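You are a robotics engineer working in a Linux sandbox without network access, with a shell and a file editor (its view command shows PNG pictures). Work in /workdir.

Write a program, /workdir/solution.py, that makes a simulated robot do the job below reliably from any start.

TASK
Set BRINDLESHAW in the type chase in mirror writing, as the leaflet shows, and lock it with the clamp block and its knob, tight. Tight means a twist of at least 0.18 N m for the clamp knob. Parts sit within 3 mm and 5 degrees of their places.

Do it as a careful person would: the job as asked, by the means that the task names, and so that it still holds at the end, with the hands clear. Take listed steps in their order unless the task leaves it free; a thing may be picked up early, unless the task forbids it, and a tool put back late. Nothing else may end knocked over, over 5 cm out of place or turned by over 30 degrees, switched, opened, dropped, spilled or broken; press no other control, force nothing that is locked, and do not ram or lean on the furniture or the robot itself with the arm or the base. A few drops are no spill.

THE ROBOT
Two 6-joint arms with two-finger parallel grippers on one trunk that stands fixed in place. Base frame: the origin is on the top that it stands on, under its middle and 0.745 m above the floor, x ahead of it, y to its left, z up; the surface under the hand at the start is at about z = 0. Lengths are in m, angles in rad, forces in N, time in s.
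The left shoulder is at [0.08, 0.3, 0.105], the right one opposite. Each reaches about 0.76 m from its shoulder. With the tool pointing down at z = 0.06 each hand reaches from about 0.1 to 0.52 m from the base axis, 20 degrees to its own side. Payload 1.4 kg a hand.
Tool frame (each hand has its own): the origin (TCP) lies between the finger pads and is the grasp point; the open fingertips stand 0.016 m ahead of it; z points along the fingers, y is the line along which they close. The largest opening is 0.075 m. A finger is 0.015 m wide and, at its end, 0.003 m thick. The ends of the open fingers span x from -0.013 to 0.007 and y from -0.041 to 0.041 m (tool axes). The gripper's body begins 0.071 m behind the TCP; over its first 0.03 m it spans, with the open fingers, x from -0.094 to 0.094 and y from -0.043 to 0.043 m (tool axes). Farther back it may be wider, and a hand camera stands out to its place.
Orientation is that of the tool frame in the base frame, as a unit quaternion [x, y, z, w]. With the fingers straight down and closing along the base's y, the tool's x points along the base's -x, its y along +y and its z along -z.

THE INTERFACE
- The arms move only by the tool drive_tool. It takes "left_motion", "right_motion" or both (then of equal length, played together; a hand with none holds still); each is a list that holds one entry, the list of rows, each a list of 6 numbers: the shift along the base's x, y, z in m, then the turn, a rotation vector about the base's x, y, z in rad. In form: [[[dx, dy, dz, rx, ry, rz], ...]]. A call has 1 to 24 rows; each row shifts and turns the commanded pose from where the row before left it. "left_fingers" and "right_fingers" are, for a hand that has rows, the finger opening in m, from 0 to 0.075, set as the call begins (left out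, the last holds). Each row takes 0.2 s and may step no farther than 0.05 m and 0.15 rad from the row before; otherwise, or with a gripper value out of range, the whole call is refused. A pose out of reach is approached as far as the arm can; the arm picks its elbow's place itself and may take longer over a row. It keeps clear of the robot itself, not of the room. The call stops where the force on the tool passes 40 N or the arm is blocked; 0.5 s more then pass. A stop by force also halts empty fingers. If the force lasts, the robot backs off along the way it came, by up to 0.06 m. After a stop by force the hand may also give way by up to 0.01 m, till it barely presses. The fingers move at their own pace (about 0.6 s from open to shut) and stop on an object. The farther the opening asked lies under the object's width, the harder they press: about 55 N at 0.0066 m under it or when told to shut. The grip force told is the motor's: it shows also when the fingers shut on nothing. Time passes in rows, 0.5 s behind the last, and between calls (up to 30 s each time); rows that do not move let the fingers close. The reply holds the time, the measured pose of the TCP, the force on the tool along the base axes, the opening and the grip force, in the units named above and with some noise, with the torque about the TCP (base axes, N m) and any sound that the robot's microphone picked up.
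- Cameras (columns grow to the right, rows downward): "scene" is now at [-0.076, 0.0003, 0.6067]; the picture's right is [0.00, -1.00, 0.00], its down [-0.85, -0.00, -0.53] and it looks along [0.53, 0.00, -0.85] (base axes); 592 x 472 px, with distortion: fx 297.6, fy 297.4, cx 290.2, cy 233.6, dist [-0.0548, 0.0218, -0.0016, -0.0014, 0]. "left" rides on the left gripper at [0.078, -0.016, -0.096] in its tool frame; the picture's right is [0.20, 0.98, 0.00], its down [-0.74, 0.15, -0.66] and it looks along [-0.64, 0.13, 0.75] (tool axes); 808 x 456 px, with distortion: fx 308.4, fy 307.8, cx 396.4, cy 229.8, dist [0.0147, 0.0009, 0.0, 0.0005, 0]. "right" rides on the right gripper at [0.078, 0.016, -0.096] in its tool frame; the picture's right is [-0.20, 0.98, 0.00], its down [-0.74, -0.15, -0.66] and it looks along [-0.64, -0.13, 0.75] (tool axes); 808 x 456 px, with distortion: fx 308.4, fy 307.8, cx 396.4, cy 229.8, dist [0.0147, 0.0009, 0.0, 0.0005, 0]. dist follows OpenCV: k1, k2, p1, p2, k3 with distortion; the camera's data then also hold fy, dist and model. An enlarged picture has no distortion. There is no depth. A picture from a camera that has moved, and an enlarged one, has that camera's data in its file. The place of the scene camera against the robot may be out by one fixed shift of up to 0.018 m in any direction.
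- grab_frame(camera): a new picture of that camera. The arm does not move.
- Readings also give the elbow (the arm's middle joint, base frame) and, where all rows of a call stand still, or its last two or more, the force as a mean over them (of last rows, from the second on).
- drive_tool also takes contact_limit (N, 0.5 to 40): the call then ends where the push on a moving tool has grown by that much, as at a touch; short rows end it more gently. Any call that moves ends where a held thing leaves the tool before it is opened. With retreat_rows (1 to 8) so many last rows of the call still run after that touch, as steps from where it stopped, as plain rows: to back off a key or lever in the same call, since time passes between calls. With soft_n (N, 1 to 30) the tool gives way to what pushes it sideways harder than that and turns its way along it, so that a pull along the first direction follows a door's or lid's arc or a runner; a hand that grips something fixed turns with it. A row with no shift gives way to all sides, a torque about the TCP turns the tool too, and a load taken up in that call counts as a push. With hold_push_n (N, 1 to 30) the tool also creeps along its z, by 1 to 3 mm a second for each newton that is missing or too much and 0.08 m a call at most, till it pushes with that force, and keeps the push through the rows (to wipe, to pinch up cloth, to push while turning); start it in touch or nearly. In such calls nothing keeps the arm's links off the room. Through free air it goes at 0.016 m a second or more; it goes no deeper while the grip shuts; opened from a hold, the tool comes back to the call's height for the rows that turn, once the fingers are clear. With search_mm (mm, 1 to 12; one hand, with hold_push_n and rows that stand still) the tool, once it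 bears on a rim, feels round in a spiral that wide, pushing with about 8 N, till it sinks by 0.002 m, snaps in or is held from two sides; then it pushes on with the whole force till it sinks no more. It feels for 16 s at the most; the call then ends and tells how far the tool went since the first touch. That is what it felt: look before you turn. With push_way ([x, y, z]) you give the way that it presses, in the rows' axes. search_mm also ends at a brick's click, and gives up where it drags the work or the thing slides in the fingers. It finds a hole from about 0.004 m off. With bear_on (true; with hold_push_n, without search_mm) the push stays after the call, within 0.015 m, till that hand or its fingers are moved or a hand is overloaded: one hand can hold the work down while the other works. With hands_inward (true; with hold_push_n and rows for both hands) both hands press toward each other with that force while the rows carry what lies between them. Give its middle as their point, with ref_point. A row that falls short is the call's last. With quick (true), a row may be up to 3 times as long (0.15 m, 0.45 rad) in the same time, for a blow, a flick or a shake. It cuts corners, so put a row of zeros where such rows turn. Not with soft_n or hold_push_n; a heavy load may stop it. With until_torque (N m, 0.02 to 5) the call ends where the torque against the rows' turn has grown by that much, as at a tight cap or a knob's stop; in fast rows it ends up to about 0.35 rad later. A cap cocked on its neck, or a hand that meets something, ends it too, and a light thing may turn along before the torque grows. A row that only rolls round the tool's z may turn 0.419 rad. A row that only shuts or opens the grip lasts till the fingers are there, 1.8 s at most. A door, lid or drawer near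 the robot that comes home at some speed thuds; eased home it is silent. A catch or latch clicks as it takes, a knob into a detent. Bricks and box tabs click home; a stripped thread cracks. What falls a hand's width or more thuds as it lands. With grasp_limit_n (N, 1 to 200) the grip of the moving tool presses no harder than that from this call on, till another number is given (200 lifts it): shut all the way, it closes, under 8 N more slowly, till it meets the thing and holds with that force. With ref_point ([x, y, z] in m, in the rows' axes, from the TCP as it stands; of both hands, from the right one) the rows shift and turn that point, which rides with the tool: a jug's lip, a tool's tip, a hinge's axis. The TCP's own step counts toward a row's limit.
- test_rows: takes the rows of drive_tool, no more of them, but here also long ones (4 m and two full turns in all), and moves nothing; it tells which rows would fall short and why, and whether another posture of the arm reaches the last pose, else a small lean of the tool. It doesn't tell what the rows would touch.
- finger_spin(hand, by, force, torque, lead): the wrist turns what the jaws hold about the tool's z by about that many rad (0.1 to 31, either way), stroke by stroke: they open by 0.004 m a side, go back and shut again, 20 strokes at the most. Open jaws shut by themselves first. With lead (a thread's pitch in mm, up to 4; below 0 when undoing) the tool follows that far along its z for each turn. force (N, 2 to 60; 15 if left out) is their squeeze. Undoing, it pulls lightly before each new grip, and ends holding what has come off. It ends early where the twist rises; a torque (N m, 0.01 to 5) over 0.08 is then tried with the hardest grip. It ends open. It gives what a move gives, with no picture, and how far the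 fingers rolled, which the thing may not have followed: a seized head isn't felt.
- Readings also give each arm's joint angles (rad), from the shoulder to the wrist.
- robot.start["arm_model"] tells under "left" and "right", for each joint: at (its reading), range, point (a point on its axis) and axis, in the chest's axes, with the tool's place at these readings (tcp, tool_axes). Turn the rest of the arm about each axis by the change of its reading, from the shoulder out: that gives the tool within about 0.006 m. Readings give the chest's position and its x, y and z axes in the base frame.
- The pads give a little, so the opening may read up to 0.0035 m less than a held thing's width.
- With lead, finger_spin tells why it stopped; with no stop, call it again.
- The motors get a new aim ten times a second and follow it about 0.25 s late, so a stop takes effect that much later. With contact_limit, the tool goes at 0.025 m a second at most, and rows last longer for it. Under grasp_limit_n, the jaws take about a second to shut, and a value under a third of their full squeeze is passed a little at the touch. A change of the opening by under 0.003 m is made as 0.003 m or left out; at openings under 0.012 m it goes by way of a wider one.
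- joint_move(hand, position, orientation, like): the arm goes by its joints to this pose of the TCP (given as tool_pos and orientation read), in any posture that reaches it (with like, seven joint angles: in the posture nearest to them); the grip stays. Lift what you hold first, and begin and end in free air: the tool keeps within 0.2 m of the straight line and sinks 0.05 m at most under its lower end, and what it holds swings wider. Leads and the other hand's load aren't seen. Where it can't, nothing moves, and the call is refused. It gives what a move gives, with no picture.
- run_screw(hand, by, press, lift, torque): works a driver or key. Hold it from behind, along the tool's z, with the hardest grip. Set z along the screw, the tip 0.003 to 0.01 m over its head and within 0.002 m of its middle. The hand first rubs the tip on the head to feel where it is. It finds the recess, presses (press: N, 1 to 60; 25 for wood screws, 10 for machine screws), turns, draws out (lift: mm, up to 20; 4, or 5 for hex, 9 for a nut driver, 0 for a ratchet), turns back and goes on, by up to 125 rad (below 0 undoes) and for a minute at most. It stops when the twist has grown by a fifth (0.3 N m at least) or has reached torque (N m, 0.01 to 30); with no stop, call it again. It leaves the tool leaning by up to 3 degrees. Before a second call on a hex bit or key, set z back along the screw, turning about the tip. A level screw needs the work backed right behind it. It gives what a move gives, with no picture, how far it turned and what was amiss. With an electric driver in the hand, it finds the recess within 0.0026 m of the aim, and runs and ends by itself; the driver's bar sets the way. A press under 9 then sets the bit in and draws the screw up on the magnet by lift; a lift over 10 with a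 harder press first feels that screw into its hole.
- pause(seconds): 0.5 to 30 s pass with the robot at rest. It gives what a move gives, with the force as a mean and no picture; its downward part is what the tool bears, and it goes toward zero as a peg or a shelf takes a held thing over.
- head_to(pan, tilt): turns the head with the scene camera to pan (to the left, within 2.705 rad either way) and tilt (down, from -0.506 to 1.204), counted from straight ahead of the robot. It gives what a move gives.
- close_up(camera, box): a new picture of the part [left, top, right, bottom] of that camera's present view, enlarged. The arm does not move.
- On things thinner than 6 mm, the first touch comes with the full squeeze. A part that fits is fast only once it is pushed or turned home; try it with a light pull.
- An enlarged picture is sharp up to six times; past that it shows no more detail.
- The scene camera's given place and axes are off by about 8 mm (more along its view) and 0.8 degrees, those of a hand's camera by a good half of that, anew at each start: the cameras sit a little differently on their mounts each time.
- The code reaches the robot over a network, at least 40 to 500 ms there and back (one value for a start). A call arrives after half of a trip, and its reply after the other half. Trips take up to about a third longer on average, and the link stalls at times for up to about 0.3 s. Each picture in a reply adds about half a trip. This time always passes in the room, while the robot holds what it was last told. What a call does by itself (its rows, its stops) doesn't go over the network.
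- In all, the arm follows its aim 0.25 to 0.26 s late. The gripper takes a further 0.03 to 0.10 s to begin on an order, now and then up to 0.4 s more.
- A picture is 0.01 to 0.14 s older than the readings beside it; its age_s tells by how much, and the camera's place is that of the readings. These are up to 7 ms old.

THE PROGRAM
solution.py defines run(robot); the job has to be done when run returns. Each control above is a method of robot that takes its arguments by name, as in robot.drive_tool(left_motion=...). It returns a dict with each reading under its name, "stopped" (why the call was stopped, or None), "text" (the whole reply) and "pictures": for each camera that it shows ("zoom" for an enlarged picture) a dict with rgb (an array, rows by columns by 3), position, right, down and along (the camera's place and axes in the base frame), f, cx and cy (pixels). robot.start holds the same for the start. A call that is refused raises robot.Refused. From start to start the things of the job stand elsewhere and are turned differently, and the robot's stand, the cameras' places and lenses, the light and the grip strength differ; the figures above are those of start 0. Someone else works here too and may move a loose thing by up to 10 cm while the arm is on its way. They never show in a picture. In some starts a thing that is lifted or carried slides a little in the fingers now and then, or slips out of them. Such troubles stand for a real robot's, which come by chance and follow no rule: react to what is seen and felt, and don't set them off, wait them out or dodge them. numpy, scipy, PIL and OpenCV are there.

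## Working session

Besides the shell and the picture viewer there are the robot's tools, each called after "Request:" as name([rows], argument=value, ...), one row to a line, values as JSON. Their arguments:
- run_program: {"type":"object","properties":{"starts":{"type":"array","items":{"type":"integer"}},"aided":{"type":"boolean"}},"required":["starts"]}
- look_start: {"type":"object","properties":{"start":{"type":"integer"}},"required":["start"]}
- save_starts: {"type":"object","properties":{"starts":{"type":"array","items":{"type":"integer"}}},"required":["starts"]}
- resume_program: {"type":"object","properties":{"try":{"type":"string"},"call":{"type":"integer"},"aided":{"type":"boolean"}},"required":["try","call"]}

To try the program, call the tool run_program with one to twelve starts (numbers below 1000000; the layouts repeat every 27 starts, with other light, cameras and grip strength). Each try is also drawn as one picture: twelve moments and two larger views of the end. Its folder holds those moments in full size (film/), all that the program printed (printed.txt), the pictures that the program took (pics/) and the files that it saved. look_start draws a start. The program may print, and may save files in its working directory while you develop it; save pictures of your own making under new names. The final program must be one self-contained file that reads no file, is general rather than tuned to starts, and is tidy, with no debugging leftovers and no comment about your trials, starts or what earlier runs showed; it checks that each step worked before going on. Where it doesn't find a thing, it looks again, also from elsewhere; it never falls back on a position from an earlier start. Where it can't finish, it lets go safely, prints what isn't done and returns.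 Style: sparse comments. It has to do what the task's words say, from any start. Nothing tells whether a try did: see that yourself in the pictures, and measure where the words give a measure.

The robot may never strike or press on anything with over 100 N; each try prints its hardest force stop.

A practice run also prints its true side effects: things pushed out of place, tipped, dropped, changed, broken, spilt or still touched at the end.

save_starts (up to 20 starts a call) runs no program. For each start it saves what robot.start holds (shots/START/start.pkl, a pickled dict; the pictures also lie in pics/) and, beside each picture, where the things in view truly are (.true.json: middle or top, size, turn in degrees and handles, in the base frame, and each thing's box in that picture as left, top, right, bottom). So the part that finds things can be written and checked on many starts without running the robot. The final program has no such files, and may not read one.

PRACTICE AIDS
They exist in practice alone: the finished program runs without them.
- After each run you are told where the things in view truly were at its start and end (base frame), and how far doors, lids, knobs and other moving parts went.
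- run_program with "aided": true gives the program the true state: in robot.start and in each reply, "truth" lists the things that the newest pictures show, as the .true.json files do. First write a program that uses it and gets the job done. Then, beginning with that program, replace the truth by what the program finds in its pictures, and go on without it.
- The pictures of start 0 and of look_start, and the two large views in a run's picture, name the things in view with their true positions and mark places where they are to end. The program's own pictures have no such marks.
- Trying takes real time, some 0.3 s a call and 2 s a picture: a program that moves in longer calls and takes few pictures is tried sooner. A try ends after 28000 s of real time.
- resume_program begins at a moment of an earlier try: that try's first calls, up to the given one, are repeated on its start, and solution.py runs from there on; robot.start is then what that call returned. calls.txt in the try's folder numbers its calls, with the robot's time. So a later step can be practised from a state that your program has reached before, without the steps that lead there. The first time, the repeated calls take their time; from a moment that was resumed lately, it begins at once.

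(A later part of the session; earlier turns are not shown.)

```bash
cd /workdir && ls && ls src runs && wc -l src/* && cat src/kin.py src/view.py
```

```text
calib0.py
calib1.py
calib2.py
calib3.py
calib4.py
calib5.py
calib6.py
calib7.py
calib8.py
devutil.py
mont.py
pics
runs
shots
solution.py
src
start0
t1.py
v
runs:
002_start0
003_start0
004_start0
005_start0
006_start17
006_start3
006_start8

src:
devlog.py
e1.py
e2.py
e3.py
exparm.py
kin.py
models.py
track.py
view.py
   50 src/devlog.py
   21 src/e1.py
   61 src/e2.py
   29 src/e3.py
   60 src/exparm.py
   72 src/kin.py
  194 src/models.py
  139 src/track.py
   49 src/view.py
  675 total
import math
from collections import namedtuple
from functools import lru_cache

import cv2
import numpy as np
from scipy.ndimage import gaussian_filter1d, maximum_filter1d
from scipy.spatial.transform import Rotation

SIDE = {"left": 1.0, "right": -1.0}
SHOULDER_R, SHOULDER_Z = 0.02, 0.105
UPPER, FORE, FORE_BEND, WRIST = 0.264, 0.25224, 0.2402, 0.0739
TCP_X, TCP_Z = 0.0441, 0.1663
Q_LOW = np.array([-2.583, -1.535, 0.26, -1.535, 0.035, -2.059])
Q_HIGH = np.array([3.019, 2.059, 3.054, 1.535, 3.106, 2.059])


def rot(v):
    return cv2.Rodrigues(np.asarray(v, float))[0]


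def rotvec(m):
    return Rotation.from_matrix(m[:3, :3]).as_rotvec()


def pose(p=(0, 0, 0), r=(0, 0, 0)):
    t = np.eye(4)
    t[:3, :3] = r if np.ndim(r) == 2 else rot(r)
    t[:3, 3] = p
    return t


def inv(t):
    return pose(-t[:3, :3].T @ t[:3, 3], t[:3, :3].T)


def apply(t, p):
    return np.asarray(p, float) @ t[:3, :3].T + t[:3, 3]


def chain(hand, q):
    s = SIDE[hand]
    base = pose((0.06, 0.3 * s, SHOULDER_Z), (0, 0, -s * q[0]))
    upper = base @ pose((SHOULDER_R, 0, 0), (0, q[1], 0))
    fore = upper @ pose((0, 0, UPPER), (0, q[2], 0))
    wrist = fore @ pose((-FORE * math.sin(FORE_BEND), 0, FORE * math.cos(FORE_BEND)), (0, q[3], 0))
    swing = wrist @ pose((0, 0, WRIST), (-s * (q[4] - math.pi / 2), 0, 0))
    roll = swing @ pose(r=(0, 0, -s * q[5]))
    return base, upper, fore, wrist, swing, roll, roll @ pose((TCP_X, 0, TCP_Z))


def forward(hand, q):
    return chain(hand, q)[-1]


def inverse(hand, t):
    s = SIDE[hand]
    w = apply(t, (-TCP_X, 0, -TCP_Z)) - (0.06, 0.3 * s, SHOULDER_Z)
    heading = math.atan2(w[1], w[0])
    m = rot((0, 0, -heading)) @ t[:3, :3]
    pitch = math.atan2(m[0, 2], m[2, 2]) % (2 * math.pi)
    swing = -math.asin(np.clip(m[1, 2], -1, 1))
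    roll = math.atan2(m[1, 0], m[1, 1])
    r = math.hypot(w[0], w[1]) - SHOULDER_R - WRIST * math.sin(pitch)
    z = w[2] - WRIST * math.cos(pitch)
    c = (r * r + z * z - UPPER ** 2 - FORE ** 2) / (2 * UPPER * FORE)
    if abs(c) >= 1:
        return None
    bend = math.acos(c)
    lift = math.atan2(r, z) - math.atan2(FORE * math.sin(bend), UPPER + FORE * c)
    elbow = bend + FORE_BEND
    return np.array([-s * heading, lift, elbow, pitch - lift - elbow, math.pi / 2 - s * swing, -s * roll])


class View:
    """A picture with its camera; `eye` maps camera axes to the frame it is used in."""

    def __init__(self, pic, eye=None):
        self.rgb = np.asarray(pic["rgb"], np.float32)
        self.h, self.w = self.rgb.shape[:2]
        self.f = np.array([pic["f"], pic.get("fy", pic["f"])])
        self.c = np.array([pic["cx"], pic["cy"]])
        self.dist = np.array(pic.get("dist", np.zeros(5)), float)
        u, _, v = np.linalg.svd(np.column_stack([pic["right"], pic["down"], pic["along"]]))
        self.eye = pose(pic["position"], u @ v) if eye is None else eye
        self.root = np.sqrt(self.rgb + 8)
        self.grain = 0.06
        self.hidden = None

    def pixels(self, p):
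        z = np.maximum(p[..., 2], 1e-3)
        x, y = p[..., 0] / z, p[..., 1] / z
        k1, k2, p1, p2 = self.dist[:4]
        r = np.minimum(x * x + y * y, 4.0)
        g = 1 + k1 * r + k2 * r * r
        return np.stack([x * g + 2 * p1 * x * y + p2 * (r + 2 * x * x),
                         y * g + p1 * (r + 2 * y * y) + 2 * p2 * x * y], -1) * self.f + self.c

    def project(self, p):
        return self.pixels(apply(inv(self.eye), p))

    def rays(self, uv):
        k = np.array([[self.f[0], 0, self.c[0]], [0, self.f[1], self.c[1]], [0, 0, 1]])
        xy = cv2.undistortPoints(np.asarray(uv, float).reshape(-1, 1, 2), k, self.dist).reshape(-1, 2)
        return np.column_stack([xy, np.ones(len(xy))]) @ self.eye[:3, :3].T

    def on_level(self, uv, z):
        d = self.rays(uv)
        return self.eye[:3, 3] + d * ((z - self.eye[2, 3]) / np.minimum(d[:, 2], -1e-3))[:, None]

    def inside(self, uv, margin=0.0):
        u, v = uv[..., 0], uv[..., 1]
        return (u > margin) & (u < self.w - 1 - margin) & (v > margin) & (v < self.h - 1 - margin)

    def sample(self, uv, image=None):
        uv = np.asarray(uv, np.float32)
        return cv2.remap(self.rgb if image is None else image, uv[..., 0], uv[..., 1], cv2.INTER_LINEAR)

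    def rectify(self, frame, xs, ys, z=0.0, image=None):
        x, y = np.meshgrid(xs, ys)
        return self.sample(self.project(apply(frame, np.stack([x, y, np.full_like(x, z)], -1))), image)
```

```bash
cd /workdir && cat src/track.py src/models.py
```

```text
# Edge samples are rows of (point, tangent, colour change to the tangent's left; zeros for any change).
def edge(a, b, step, change=(0, 0, 0), trim=0.0008):
    a, b = np.asarray(a, float), np.asarray(b, float)
    length = np.linalg.norm(b - a)
    n = max(int((length - 2 * trim) / step), 0) + 1
    way = (b - a) / length
    s = (np.arange(n) + 0.5) / n * (length - 2 * trim) + trim
    return np.column_stack([a + s[:, None] * way, np.tile(np.r_[way, change], (n, 1))])


def shadowed(points, eye, boxes):
    hit = np.zeros(len(points), bool)
    for frame, low, high in boxes:
        back = inv(frame)
        p = apply(back, points)
        d = apply(back, eye) - p
        d[np.abs(d) < 1e-9] = 1e-9
        a, b = (np.asarray(low) - p) / d, (np.asarray(high) - p) / d
        near, far = np.minimum(a, b).max(1), np.maximum(a, b).min(1)
        hit |= (near < far) & (far > 0) & (near < 1)
    return hit


def shifted(t, d, pivot):
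    """The pose t after a small shift and turn d, in its own axes and about pivot."""
    m = rot(d[3:])
    return t @ pose(d[:3] + pivot - m @ pivot, m)


def difference(a, b, pivot):
    d = inv(a) @ b
    return np.r_[apply(d, pivot) - pivot, rotvec(d)]


class Scan:
    """Edge strength across each model edge, and how the edges move with the pose."""
    STEP = 0.5

    def __init__(self, view, model, t, pivot, cov, widest):
        seen = inv(view.eye) @ t
        e = model(inv(seen)[:3, 3])
        p = apply(seen, e[:, :3])
        uv = view.pixels(p)
        keep = view.inside(uv, 4) & (p[:, 2] > 0.03)
        if view.hidden is not None:
            keep &= view.sample(uv[None], view.hidden)[0] < 0.5
        e, p, uv = e[keep], p[keep], uv[keep]
        self.count, self.edges, self.uv = len(e), e, uv
        if not self.count:
            return
        grad = np.stack([view.pixels(p + 1e-5 * seen[:3, k]) - uv for k in range(3)], -1) / 1e-5
        along = np.einsum("nik,nk->ni", grad, e[:, 3:6])
        along /= np.linalg.norm(along, axis=1, keepdims=True) + 1e-9
        self.normal = np.column_stack([along[:, 1], -along[:, 0]])
        g = np.einsum("ni,nik->nk", self.normal, grad)
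        self.jac = np.column_stack([g, np.cross(e[:, :3] - pivot, g)])
        spread = np.sqrt(np.einsum("ni,ij,nj->n", self.jac, cov, self.jac))
        self.half = int(np.clip(3 * np.percentile(spread, 80), 3, widest) / self.STEP) + 4
        s = np.arange(-self.half, self.half + 1) * self.STEP
        line = uv[:, None] + self.normal[:, None] * s[:, None]
        colour = sum(view.sample(line + along[:, None] * k, view.root) for k in (-1.5, 0, 1.5)) / 3
        change = gaussian_filter1d(colour, 1.6, axis=1, order=1, mode="nearest") / self.STEP
        signed = np.maximum(np.einsum("nsc,nc->ns", change, e[:, 6:9]), 0)
        self.strength = np.where(e[:, 6:9].any(1)[:, None], signed, np.linalg.norm(change, axis=2) / 1.7)
        self.strength *= view.inside(line, 2)
        a, b, c = self.strength[:, :-2], self.strength[:, 1:-1], self.strength[:, 2:]
        self.peak = np.where((b > a) & (b >= c), b * b / (b * b + view.grain ** 2), 0)
        self.peak[self.peak < 0.25] = 0
        self.offset = s[1:-1] + self.STEP * 0.5 * (a - c) / np.minimum(a - 2 * b + c, -1e-6)
        self.peak *= np.sqrt(b / (maximum_filter1d(b, 11, axis=1) + 1e-6))

    def field(self, blur):
        s = (np.arange(self.peak.shape[1]) - self.half + 1) * self.STEP
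        out = np.zeros_like(self.peak)
        rows = np.arange(self.count)
        for j in np.argsort(-self.peak, axis=1)[:, :8].T:
            bump = np.exp(-0.5 * ((s - self.offset[rows, j][:, None]) / blur) ** 2)
            out = np.maximum(out, self.peak[rows, j][:, None] * bump)
        return out

    def score(self, field, d):
        j = np.rint(d @ self.jac.T / self.STEP).astype(int) + self.half - 1
        return field[np.arange(self.count), np.clip(j, 0, field.shape[1] - 1)].sum(1)

    def match(self, d, blur):
        miss = self.offset - (self.jac @ d)[:, None]
        w = self.peak * np.exp(-0.5 * np.minimum((miss / blur) ** 2, 60))
        j = w.argmax(1)
        rows = np.arange(self.count)
        return miss[rows, j], w[rows, j]


Fit = namedtuple("Fit", "pose info support count")


def track(views, model, t, cov, pivot=(0, 0, 0), widest=30, rounds=3):
    """Fits a model's edges to pictures, from the pose t with covariance cov."""
    pivot = np.asarray(pivot, float)
    rng = np.random.default_rng(0)
    first, prior, open_cov = t, np.linalg.inv(cov), cov
    for turn in range(rounds):
        scans = [s for s in (Scan(v, model, t, pivot, open_cov, widest) for v in views) if s.count]
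        count = sum(s.count for s in scans)
        if count < 8:
            return Fit(first, np.zeros((6, 6)), 0.0, count)
        gone = difference(first, t, pivot)
        worth = min(1.0, 40 / count)
        best, cloud = np.zeros(6), open_cov
        for _ in range(7):
            spread = np.median(np.concatenate([np.einsum("ni,ij,nj->n", s.jac, cloud, s.jac) for s in scans])) ** 0.5
            if spread < 0.7:
                break
            d = best + rng.standard_normal((700, 6)) @ np.linalg.cholesky(cloud).T
            d[0] = best
            value = worth * sum(s.score(s.field(max(0.9, 0.35 * spread)), d) for s in scans)
            value -= 0.15 * np.einsum("ni,ij,nj->n", d + gone, prior, d + gone)
            top = d[np.argsort(-value)[:30]]
            best = top[:4].mean(0)
            cloud = 0.85 * (top - best).T @ (top - best) / len(top) + 0.1 * cloud
        if turn < rounds - 1:
            fields = [s.field(1.0) for s in scans]
            steps = np.linspace(-3, 3, 121)[:, None]
            for way in np.diag(np.sqrt(np.diag(open_cov))):
                d = best + steps * way
                value = worth * sum(s.score(f, d) for s, f in zip(scans, fields))
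                best = d[np.argmax(value - 0.15 * np.einsum("ni,ij,nj->n", d + gone, prior, d + gone))]
        for blur in (2.0, 1.5, 1.2, 1.0, 0.8, 0.8):
            info, pull, support = np.zeros((6, 6)), np.zeros(6), 0.0
            for s in scans:
                miss, w = s.match(best, blur)
                info += (s.jac.T * w) @ s.jac * worth / 0.25
                pull += s.jac.T @ (w * miss) * worth / 0.25
                support += w.sum()
            best = best + np.linalg.solve(info + prior, pull - prior @ (best + gone))
        t = shifted(t, best, pivot)
        open_cov = np.linalg.inv(info / 300 + prior) + 0.15 * np.diag(np.diag(cov)) * (turn == 0)
    return Fit(t, info, support / count, count)


# Part frames: origin under the middle, x along the line of type (away from the stud), z up.
MM = 0.001
DEPTH, SHOULDER, FACE = 21.0 * MM, 21.2 * MM, 23.6 * MM
WIDTH = {c: w * MM for c, w in dict(B=13.7, R=14.4, I=9.6, N=15.8, D=15.3, L=12.7, E=13.2, S=14.2, H=15.0,
                                    A=17.5, W=21.0, T=15.0, C=16.2).items()}
GLYPHS = {
    "B": "0,83 -18,78 -34,67 -43,52 -45,30 -42,21 -33,6 -47,-8 -53,-26 -53,-39 -44,-62 -31,-75 -16,-81 -4,-83 53,-83"
         " 53,83|-22,-18 -10,-10 27,-9 27,-57 -8,-57 -19,-51 -27,-36|-16,48 -4,57 27,57 27,17 -4,17 -15,25 -19,38",
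    "R": "57,83 -6,83 -24,75 -39,62 -49,40 -49,26 -46,14 -34,-4 -16,-16 -57,-83 -27,-83 11,-19 31,-19 31,-83 57,-83"
         "|-18,47 -5,57 31,57 31,7 0,7 -14,13 -23,30",
    "I": "-33,83 -33,57 -13,57 -13,-57 -33,-57 -33,-83 33,-83 33,-57 13,-57 13,57 33,57 33,83",
    "N": "-63,83 -63,-83 -43,-83 37,30 37,-83 63,-83 63,83 43,83 -37,-30 -37,83",
    "D": "-20,73 -36,61 -47,47 -58,24 -61,0 -58,-24 -47,-47 -36,-61 -20,-73 -2,-81 16,-83 61,-83 61,83 16,83 -2,81"
         "|35,57 35,-57 6,-56 -10,-49 -26,-33 -35,-8 -35,8 -26,33 -10,49 6,56",
    "L": "48,83 22,83 22,-57 -48,-57 -48,-83 48,-83",
    "E": "-51,83 -51,57 25,57 25,16 -36,16 -36,-10 25,-10 25,-57 -51,-57 -51,-83 51,-83 51,83",
    "S": "0,83 -16,81 -32,74 -53,56 -35,37 -18,52 0,57 18,52 28,40 28,30 17,17 -16,11 -33,3 -45,-6 -52,-19 -56,-36"
         " -52,-51 -42,-66 -31,-75 -16,-81 0,-83 16,-81 32,-74 53,-56 35,-37 18,-52 0,-57 -18,-52 -28,-40 -28,-30"
         " -17,-17 16,-11 33,-3 45,6 52,19 56,36 52,51 42,66 31,75 16,81",
    "H": "-59,83 -59,-83 -33,-83 -33,-13 33,-13 33,-83 59,-83 59,83 33,83 33,13 -33,13 -33,83",
    "A": "-14,83 -72,-83 -45,-83 -30,-41 30,-41 45,-83 72,-83 14,83|0,44 21,-15 -21,-15",
    "W": "90,83 63,83 38,-26 8,76 -8,76 -38,-26 -63,83 -90,83 -51,-83 -28,-83 0,11 28,-83 51,-83",
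    "T": "-59,83 -59,57 -13,57 -13,-83 13,-83 13,57 59,57 59,83",
    "C": "-10,83 -36,78 -67,57 -53,36 -25,54 -9,57 9,53 22,44 34,29 40,10 40,-10 34,-29 22,-44 9,-53 -9,-57 -25,-54"
         " -53,-36 -67,-57 -36,-78 -10,-83 17,-78 41,-62 58,-41 66,-14 66,14 58,41 41,62 17,78",
}
CHASE_END, CHASE_SIDE, FLOOR = 124.5 * MM, 34.9 * MM, 12.4 * MM
WALL_TOP, WALL_OUT, WALL_IN, BEVEL, CHANNEL_END = 22.4 * MM, 23.07 * MM, 10.95 * MM, 1.2 * MM, 113.42 * MM
STUD_X, STUD_TOP, STUD_R = -97.5 * MM, 39.75 * MM, 3.0 * MM
BLOCK, HOLE_X, HOLE_R = np.array([60.0, 21.0, 20.7]) * MM, -15.05 * MM, 3.65 * MM
KNOB_R, KNOB_ROOT, KNOB_BORE, KNOB_TEETH = 14.5 * MM, 13.45 * MM, 3.43 * MM, 24
KNOB_NECK, KNOB_H = 6.0 * MM, 18.0 * MM

ANY, DARKER, WARMER = (0, 0, 0), (-0.33, -0.34, -0.33), (0.8, 0, -0.6)
OFF_BLUE, OFF_RED, OFF_BRASS = (0.3, 0, -1.1), (-0.8, 0.4, 0), (-0.6, -0.2, 0.8)


def clockwise(xy):
    xy = np.asarray(xy, float)
    return xy if (xy[:, 0] * np.roll(xy[:, 1], -1) - xy[:, 1] * np.roll(xy[:, 0], -1)).sum() < 0 else xy[::-1]


def loop(xy, z, step, change, trim=0.0008):
    p = np.column_stack([xy, np.full(len(xy), z)])
    return np.vstack([edge(a, b, step, change, min(trim, 0.3 * np.linalg.norm(b - a)))
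                      for a, b in zip(p, np.roll(p, -1, 0))])


def oblong(a, b):
    return np.array([(a, b), (a, -b), (-a, -b), (-a, b)])


def ring(x, radius, n):
    a = -2 * math.pi * np.arange(n) / n
    return np.column_stack([x + radius * np.cos(a), radius * np.sin(a)])


def faces_eye(e, eye):
    return (eye[1] - e[:, 1]) * e[:, 3] - (eye[0] - e[:, 0]) * e[:, 4] > 0


def box_edges(size, eye, step, outline, crease):
    """Edges of a box on the origin: outline(face) and crease(face, neighbour) give their colour change."""
    half, middle, out = np.asarray(size) / 2, np.array([0, 0, size[2] / 2]), []
    faces = [(k, s) for k in range(3) for s in (1, -1)]
    shown = {(k, s): s * (eye[k] - middle[k]) - half[k] > 0.04 * np.linalg.norm(eye) for k, s in faces}
    for k, s in (f for f in faces if shown[f]):
        for j, u in (f for f in faces if f[0] != k):
            change = crease((k, s), (j, u)) if shown[j, u] else outline((k, s))
            if change is not None:
                way = np.cross(u * np.eye(3)[j], s * np.eye(3)[k])
                centre = middle + (s * np.eye(3)[k] + u * np.eye(3)[j]) * half
                out.append(edge(centre - way * half, centre + way * half, step, change))
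    return np.vstack(out) if out else np.zeros((0, 9))


@lru_cache(None)
def glyph(letter):
    parts = [np.array([p.split(",") for p in part.split()], float) * 0.1 * MM for part in GLYPHS[letter].split("|")]
    return [clockwise(p)[::-1 if k else 1] for k, p in enumerate(parts)]


@lru_cache(None)
def glyph_ink(letter):
    ink = np.zeros((260, 260), np.uint8)
    cv2.fillPoly(ink, [np.rint((p / MM * 10 + 130) * 8).astype(np.int32) for p in glyph(letter)], 1, shift=3)
    return ink


@lru_cache(None)
def glyph_rim(letter):
    return np.vstack([loop(p, FACE, 1.8 * MM, DARKER, 0.5 * MM) for p in glyph(letter)])


def letter_edges(letter, eye):
    size = (WIDTH[letter], DEPTH, SHOULDER)
    body = box_edges(size, eye, 1.8 * MM, lambda f: WARMER if f == (2, 1) else OFF_BRASS,
                     lambda f, g: WARMER if f == (2, 1) else None)
    if eye[2] < FACE + 0.2 * np.linalg.norm(eye):
        return body
    rim = glyph_rim(letter).copy()
    rim[faces_eye(rim, eye), 2] = SHOULDER
    e = np.vstack([rim, body])
    # Keep the samples whose outer side is not covered by the raised letter.
    p = e[:, :3] + 0.35 * MM * np.column_stack([-e[:, 4], e[:, 3], np.zeros(len(e))])
    free = np.ones(len(e), bool)
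    for z in np.linspace(SHOULDER, FACE, 4):
        q = p + (eye - p) * ((z - p[:, 2]) / (eye[2] - p[:, 2]))[:, None]
        j = np.clip(np.rint(q[:, :2] / MM * 10 + 130).astype(int), 0, 259)
        free &= glyph_ink(letter)[j[:, 1], j[:, 0]] == 0
    return e[free]


def block_edges(eye):
    e = box_edges(BLOCK, eye, 2.5 * MM, lambda f: OFF_RED, lambda f, g: ANY if f > g else None)
    if min(eye[2], BLOCK[2] - eye[2]) > 0:
        return e
    above = eye[2] > 0
    return np.vstack([e, loop(ring(HOLE_X, HOLE_R, 20)[::-1 if above else 1], BLOCK[2] * above, 1, (-1, 0, 0))])


def post_edges(x, radius, low, high, eye, step):
    way = np.array([eye[0] - x, eye[1], 0]) / (math.hypot(eye[0] - x, eye[1]) + 1e-9)
    side = np.array([-way[1], way[0], 0]) * radius
    a, b = np.array([x, 0, low]), np.array([x, 0, high])
    return np.vstack([edge(b + side, a + side, step, DARKER), edge(a - side, b - side, step, DARKER)])


def knob_edges(eye):
    star = ring(0, 1.0, 2 * KNOB_TEETH) * np.tile([KNOB_R, KNOB_ROOT], KNOB_TEETH)[:, None]
    top, foot = loop(star, KNOB_H, 1, DARKER), loop(star, KNOB_NECK, 1, DARKER)
    toward = eye[:2] / (np.linalg.norm(eye[:2]) + 1e-9)
    foot = foot[faces_eye(foot, eye) & (foot[:, :2] @ toward > 0.6 * KNOB_R)]
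    return np.vstack([top, foot, loop(ring(0, KNOB_BORE, 20)[::-1], KNOB_H, 1, DARKER)])


def stud_edges(eye, low=FLOOR):
    return np.vstack([post_edges(STUD_X, STUD_R * 0.95, low + MM, STUD_TOP - MM, eye, 1.5 * MM),
                      loop(ring(STUD_X, 2 * MM, 10), STUD_TOP, 1, ANY)])


@lru_cache(None)
def chase_rims():
    def rim(a, b, z, change, inward=False):
        c = oblong(a, b)[::-1 if inward else 1]
        return np.vstack([edge((*p, z), (*q, z), 1.6 * MM if p[0] == q[0] else 5 * MM, change)
                          for p, q in zip(c, np.roll(c, -1, 0))])
    base = rim(CHASE_END, CHASE_SIDE, FLOOR, OFF_BLUE)
    return (base[np.abs(base[:, 1]) > WALL_OUT + MM], rim(CHASE_END, WALL_OUT, WALL_TOP, OFF_BLUE),
            rim(CHANNEL_END + BEVEL, WALL_IN + BEVEL, WALL_TOP, ANY, True),
            rim(CHANNEL_END, WALL_IN, WALL_TOP - BEVEL, DARKER, True))


def chase_edges(eye):
    base, wall, upper, lower = chase_rims()
    walls = [(np.eye(4), (-CHASE_END, -WALL_OUT - MM, FLOOR), (CHASE_END, WALL_OUT + MM, WALL_TOP))]
    bevel = np.column_stack([-lower[:, 4], lower[:, 3], np.ones(len(lower))])
    return np.vstack([base[~shadowed(base[:, :3], eye, walls)], wall, upper,
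                      lower[((eye - lower[:, :3]) * bevel).sum(1) > 0], stud_edges(eye)])


# A finger in the tool frame, y counted outward from its pad.
TIP, PAD_FRONT, PAD_BACK, BACK_SLOPE = 15.5 * MM, 5.3 * MM, -5.1 * MM, 0.84
FINGER_HULLS = np.array([
    [(6.5, -0.3, 15.8), (6.5, 3.2, 15), (-5.3, -0.3, 15.6), (-5.3, 3.2, 15), (6.5, 0, -8), (6.5, 7.3, -8),
     (-25, 0, -8), (-25, 8, -8)],
    [(6.5, 0, -8), (6.5, 7.3, -8), (-25, 0, -8), (-25, 8, -8), (7, 0, -64), (7, 26, -56), (-62, 0, -52),
     (-62, 30, -56)]]) * MM


def nominal_lens(hand):
    s = SIDE[hand]
    along, right = np.array([-0.6432, 0.1332 * s, 0.7540]), np.array([0.2026 * s, 0.9793, 0])
    u, _, v = np.linalg.svd(np.column_stack([right, np.cross(along, right), along]))
    return pose((0.0783, -0.0162 * s, -0.0961), u @ v)


def finger_edges(opening):
    lines = (((6.4, 3.17, 12.5), (6.4, 5.9, -2.7), 1.1), ((-4.3, 0.03, 15.3), (4.5, 0.03, 15.5), 1.5),
             ((-21.3, 0.03, -4.0), (-6.7, 0.03, 13.2), 2.2), ((6.4, 1.2, 14.65), (6.4, 2.8, 14.65), 0.5))
    return np.vstack([edge(*[np.array((x * MM, s * (opening / 2 + y * MM), z * MM)) for x, y, z in (a, b)],
                           step * MM, ANY, 0) for a, b, step in lines for s in (1, -1)])


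def finger_mask(view, opening):
    """What the gripper hides in a view whose eye is given in the tool frame."""
    mask = np.zeros((view.h, view.w), np.float32)
    shapes = [hull * (1, s, 1) + (0, s * opening / 2, 0) for hull in FINGER_HULLS for s in (1, -1)]
    shapes.append(np.array([(x, y, z) for x in (-0.09, 0.012) for y in (-0.06, 0.06) for z in (-0.056, -0.08)]))
    for shape in shapes:
        cv2.fillConvexPoly(mask, cv2.convexHull(np.rint(view.project(shape)).astype(np.int32)), 1.0)
    return cv2.dilate(mask, np.ones((7, 7)))
```

```bash
cd /workdir && cat src/exparm.py src/devlog.py src/e3.py devutil.py calib0.py mont.py
```

```text
def down(x, y, z, yaw=0.0, lean=0.0):
    return pose((x, y, z), rot((0, 0, yaw)) @ rot((0, math.pi, 0)) @ rot((0, lean, 0)))


class Arm:
    def __init__(self, robot, hand):
        self.robot, self.hand = robot, hand
        self.read(robot.start)
        self.cmd = self.T.copy()

    def read(self, r):
        h = self.hand
        self.r = r
        self.T = pose(r[h + "_tool_pos"], Rotation.from_quat(r[h + "_orientation"]).as_matrix())
        self.q = np.delete(r[h + "_joint angles"], 2)
        self.width = r[h + "_gripper_width"]

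    def send(self, poses, fingers=None, **kw):
        for i in range(0, len(poses), 24):
            rows = []
            for t in poses[i:i + 24]:
                rows.append([float(v) for v in np.r_[t[:3, 3] - self.cmd[:3, 3], rotvec(t[:3, :3] @ self.cmd[:3, :3].T)]])
                self.cmd = t
            args = {self.hand + "_motion": [rows]}
            if fingers is not None:
                args[self.hand + "_fingers"] = fingers
            r = self.robot.drive_tool(**args, **kw)
            self.read(r)
            if r["stopped"]:
                print("STOPPED", r["stopped"])
                self.cmd = self.T.copy()
                break
        return r

    def line(self, t, step=0.025, **kw):
        d = t[:3, 3] - self.cmd[:3, 3]
        v = rotvec(t[:3, :3] @ self.cmd[:3, :3].T)
        n = int(max(np.linalg.norm(d) / step, np.linalg.norm(v) / 0.12)) + 1
        return self.send([pose(self.cmd[:3, 3] + d * k / n, rot(v * k / n) @ self.cmd[:3, :3]) for k in range(1, n + 1)], **kw)

    def joint(self, t, **kw):
        a, b = inverse(self.hand, self.cmd), inverse(self.hand, t)
        n = int(np.abs(b - a).sum() / 0.12) + 1
        while True:
            ps = [forward(self.hand, a + (b - a) * k / n) for k in range(n + 1)]
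            if max(np.linalg.norm(u[:3, 3] - v[:3, 3]) for u, v in zip(ps, ps[1:])) < 0.04:
                break
            n += 1
        return self.send(ps[1:], **kw)

    def grip(self, w, n=4, **kw):
        return self.send([self.cmd] * n, fingers=w, **kw)

    def frame(self):
        return self.robot.grab_frame(camera=self.hand)["pictures"][self.hand]

    def zoom(self, box):
        return self.robot.close_up(camera=self.hand, box=[int(b) for b in box])["pictures"]["zoom"]


import pickle as _pickle, time as _time
np.set_printoptions(precision=4, suppress=True, linewidth=170)


class _Logged:
    """Development only: records every call and reply."""
    def __init__(self, robot):
        self._r = robot
        self.start = robot.start
        self.Refused = robot.Refused
        self._f = open("log.pkl", "wb")
        self.n = 0
        self.truth = {}
        self._put("start", {}, robot.start)

    def _put(self, name, args, r):
        for t in r.get("truth") or []:
            self.truth[t["name"]] = t
        lite = {k: v for k, v in r.items() if k != "pictures"}
        lite["pictures"] = {c: {k: v for k, v in p.items() if k != "rgb"} for c, p in (r.get("pictures") or {}).items()}
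        _pickle.dump((self.n, name, args, lite), self._f)
        self._f.flush()

    def note(self, tag, **kw):
        _pickle.dump((self.n, "note", dict(tag=tag, **kw), {}), self._f)
        self._f.flush()

    def __getattr__(self, name):
        fn = getattr(self._r, name)
        def call(**kw):
            r = fn(**kw)
            self.n += 1
            self._put(name, kw, r)
            return r
        return call


_run = run


def run(robot):
    t0 = _time.time()
    lg = _Logged(robot)
    globals()["LOG"] = lg
    try:
        _run(lg)
    finally:
        print("real seconds", round(_time.time() - t0), "cpu", round(_time.process_time()), "calls", lg.n)


def run(robot):
    rng = np.random.default_rng(1)
    c = LOG.truth["type chase"]; C = pose((*c["centre"][:2], 0), (0, 0, math.radians(c["yaw"])))
    for hand in SIDE:
        A = Arm(robot, hand); home = A.cmd.copy()
        A.frame(); LOG.note("finger"); A.zoom((270, 130, 530, 280))
        k = 0
        for _ in range(3000):
            p = apply(C, (rng.uniform(-0.1, 0.1), rng.uniform(-0.03, 0.03), 0))
            z = rng.uniform(0.065, 0.13); yaw = rng.uniform(-math.pi, math.pi); lean = rng.uniform(-0.35, 0.1)
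            t = down(p[0], p[1], z, yaw, lean); t[:3, 3] += t[:3, 0] * [1, 1, 0] * (z - 0.03) * math.tan(0.55 - lean)
            q = inverse(hand, t)
            if q is None or (q < Q_LOW + 0.12).any() or (q > Q_HIGH - 0.12).any():
                continue
            w = chain(hand, q)[4][:3, 3]; cam = apply(t, (0.09, 0, -0.1))
            if min(np.linalg.norm(u[:2] - b) for u in (w, t[:3, 3], cam) for b in ((0, 0), (0.06, 0.3), (0.06, -0.3))) < 0.14 or max(w[0], cam[0]) > 0.42:
                continue
            if np.linalg.norm(inverse(hand, A.cmd) - q) > 2.0:
                continue
            A.joint(t); LOG.note("chase"); A.frame(); k += 1
            if k % 6 == 0:
                for s in (1, -1):
                    A.joint(forward(hand, q + s * 0.05 * np.array([1, 0.5, -0.5, 1, 1, 1]))); A.joint(t); LOG.note("back"); A.frame()
            if k == 24:
                break
        LOG.note("none")
        A.joint(home)
import pickle,glob,os,re,sys,cv2,numpy as np
sys.path.insert(0,'/workdir/src')
np.set_printoptions(precision=4, suppress=True, linewidth=170)
def rundir(d):
    if isinstance(d,int): return glob.glob(f'/workdir/runs/{d:03d}_*')[0]
    return d
class Pic(dict):
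    def __missing__(self,k):
        if k=='rgb': return cv2.imread(self['file'])[:,:,::-1].copy()
        raise KeyError(k)
def load(d):
    d=rundir(d); L=[]
    with open(d+'/log.pkl','rb') as f:
        while True:
            try: L.append(pickle.load(f))
            except Exception: break
    files=sorted(glob.glob(d+'/pics/*.png'),key=lambda p:int(os.path.basename(p).split('_')[0]))
    rest=[f for f in files if not os.path.basename(f).startswith('000_')]
    k=0
    for n,name,args,r in L:
        for c in list(r.get('pictures',{})):
            r['pictures'][c]=Pic(r['pictures'][c])
            if name=='start': r['pictures'][c]['file']=f'{d}/pics/000_{c}.png'
            elif k<len(rest): r['pictures'][c]['file']=rest[k]; k+=1
    return L
def shots(d):
    """pictures with the latest readings"""
    out=[]; last=None; truth={}; note=None
    for n,name,args,r in load(d):
        if name=='note': note=args
        if 't' in r: last=r
        for t in r.get('truth') or []: truth[t['name']]=t
        for c,p in r.get('pictures',{}).items():
            p.update(n=n,cam=args.get('camera',c),kind=c,read=last,truth=dict(truth),args=args,note=note); out.append(p)
    return out
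from devutil import *
exec(open('src/kin.py').read()+open('src/view.py').read()+open('src/track.py').read()+open('src/models.py').read())
from scipy.optimize import least_squares
def measure(v,T,P,D,R,sign=None):
    """T: object->camera. returns measured uv, normal, ok"""
    pc=apply(T,P); uv=v.pixels(pc); t=v.pixels(apply(T,P+D*1e-4))-uv
    t/=np.linalg.norm(t,axis=1,keepdims=True)+1e-12; n=np.c_[t[:,1],-t[:,0]]
    s=np.arange(-R-2,R+2.01,0.5)
    im=np.sqrt(v.rgb)
    prof=sum(v.sample(uv[:,None]+n[:,None]*s[None,:,None]+t[:,None]*k,im) for k in(-2,-1,0,1,2))/5
    from scipy.ndimage import gaussian_filter1d
    G=gaussian_filter1d(prof,1.5,axis=1,order=1); g=np.linalg.norm(G,axis=2)
    if sign is not None:
        has=np.abs(sign).sum(1)>0; g[has]=np.maximum((G*sign[:,None]).sum(2),0)[has]
    w=g*np.exp(-0.5*(s/(R*0.8))**2); w[:,:4]=0; w[:,-4:]=0
    pk=(g>=np.roll(g,1,1))&(g>=np.roll(g,-1,1)); w*=pk
    j=np.clip(w.argmax(1),1,len(s)-2); i=np.arange(len(j))
    a,b,c=g[i,j-1],g[i,j],g[i,j+1]
    d=s[j]+0.5*np.clip(0.5*(a-c)/(a-2*b+c-1e-9),-1,1)
    ok=v.inside(uv,R+3)&(b>0.04)&(w.max(1)>0)
    return uv+n*d[:,None],n,ok
def seg(a,b,n,m=0.12):
    a,b=np.array(a,float),np.array(b,float); s=np.linspace(m,1-m,n)[:,None]
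    return a+(b-a)*s,np.tile((b-a)/np.linalg.norm(b-a),(n,1))
def draw(v,T,P,col=(0,255,0),im=None,k=1):
    if im is None: im=cv2.resize(v.rgb[:,:,::-1].astype(np.uint8),None,fx=k,fy=k,interpolation=cv2.INTER_CUBIC)
    for u in v.pixels(apply(T,P)):
        if abs(u).max()<3000: cv2.circle(im,tuple(np.round(((u+.5)*k-.5)*8).astype(int)),8,col,-1,cv2.LINE_AA,3)
    return im
import sys, cv2, numpy as np
def mont(files,out,cols=2,scale=1.0,label=True):
    ims=[]
    for f in files:
        im=cv2.imread(f) if isinstance(f,str) else f
        if scale!=1: im=cv2.resize(im,None,fx=scale,fy=scale,interpolation=cv2.INTER_AREA if scale<1 else cv2.INTER_CUBIC)
        if label and isinstance(f,str):
            im=im.copy(); cv2.putText(im,'/'.join(f.split('/')[-3:]).replace('/pics/','/'),(3,12),cv2.FONT_HERSHEY_SIMPLEX,0.4,(0,255,255),1)
        ims.append(im)
    h=max(i.shape[0] for i in ims); w=max(i.shape[1] for i in ims)
    rows=(len(ims)+cols-1)//cols
    M=np.zeros((rows*h,cols*w,3),np.uint8)
    for k,i in enumerate(ims):
        if i.ndim==2: i=cv2.cvtColor(i,cv2.COLOR_GRAY2BGR)
        M[k//cols*h:k//cols*h+i.shape[0],k%cols*w:k%cols*w+i.shape[1]]=i
    cv2.imwrite(out,M)
if __name__=='__main__':
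    mont(sys.argv[4:],sys.argv[1],int(sys.argv[2]),float(sys.argv[3]))
```

View /workdir/start0/pics/000_scene.png

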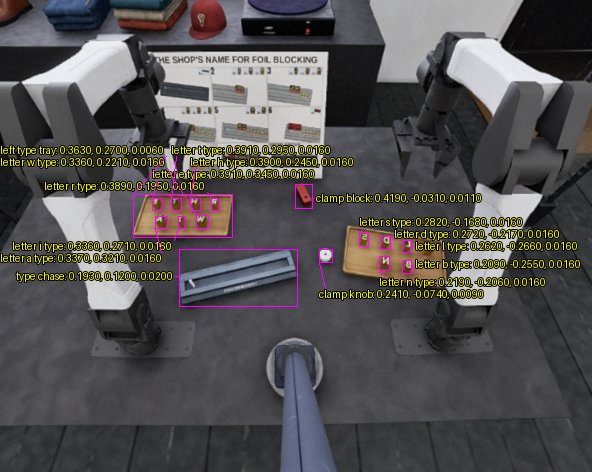

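```bash
cd /workdir && ls runs/006_start3 runs/006_start3/pics | head -100; cat runs/006_start3/printed.txt; python3 mont.py v/a.png 4 0.5 $(ls runs/006_start3/pics/*.png | sed -n 4,27p)
```

```text
runs/006_start3:
calls.txt
film
film.png
log.pkl
pics
printed.txt
solution.py

runs/006_start3/pics:
000_left.json
000_left.png
000_right.json
000_right.png
000_scene.json
000_scene.png
001_left.json
001_left.png
002_zoom.json
002_zoom.png
006_left.json
006_left.png
008_left.json
008_left.png
011_left.json
011_left.png
013_left.json
013_left.png
016_left.json
016_left.png
018_left.json
018_left.png
021_left.json
021_left.png
025_left.json
025_left.png
028_left.json
028_left.png
030_left.json
030_left.png
033_left.json
033_left.png
035_left.json
035_left.png
038_left.json
038_left.png
041_left.json
041_left.png
044_left.json
044_left.png
048_left.json
048_left.png
050_left.json
050_left.png
053_left.json
053_left.png
055_left.json
055_left.png
058_left.json
058_left.png
060_left.json
060_left.png
063_left.json
063_left.png
066_left.json
066_left.png
070_left.json
070_left.png
072_left.json
072_left.png
074_left.json
074_left.png
077_left.json
077_left.png
079_left.json
079_left.png
082_left.json
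082_left.png
084_left.json
084_left.png
088_left.json
088_left.png
091_left.json
091_left.png
095_right.json
095_right.png
096_zoom.json
096_zoom.png
100_right.json
100_right.png
103_right.json
103_right.png
105_right.json
105_right.png
107_right.json
107_right.png
110_right.json
110_right.png
112_right.json
112_right.png
real seconds 132 cpu 2 calls 155
```

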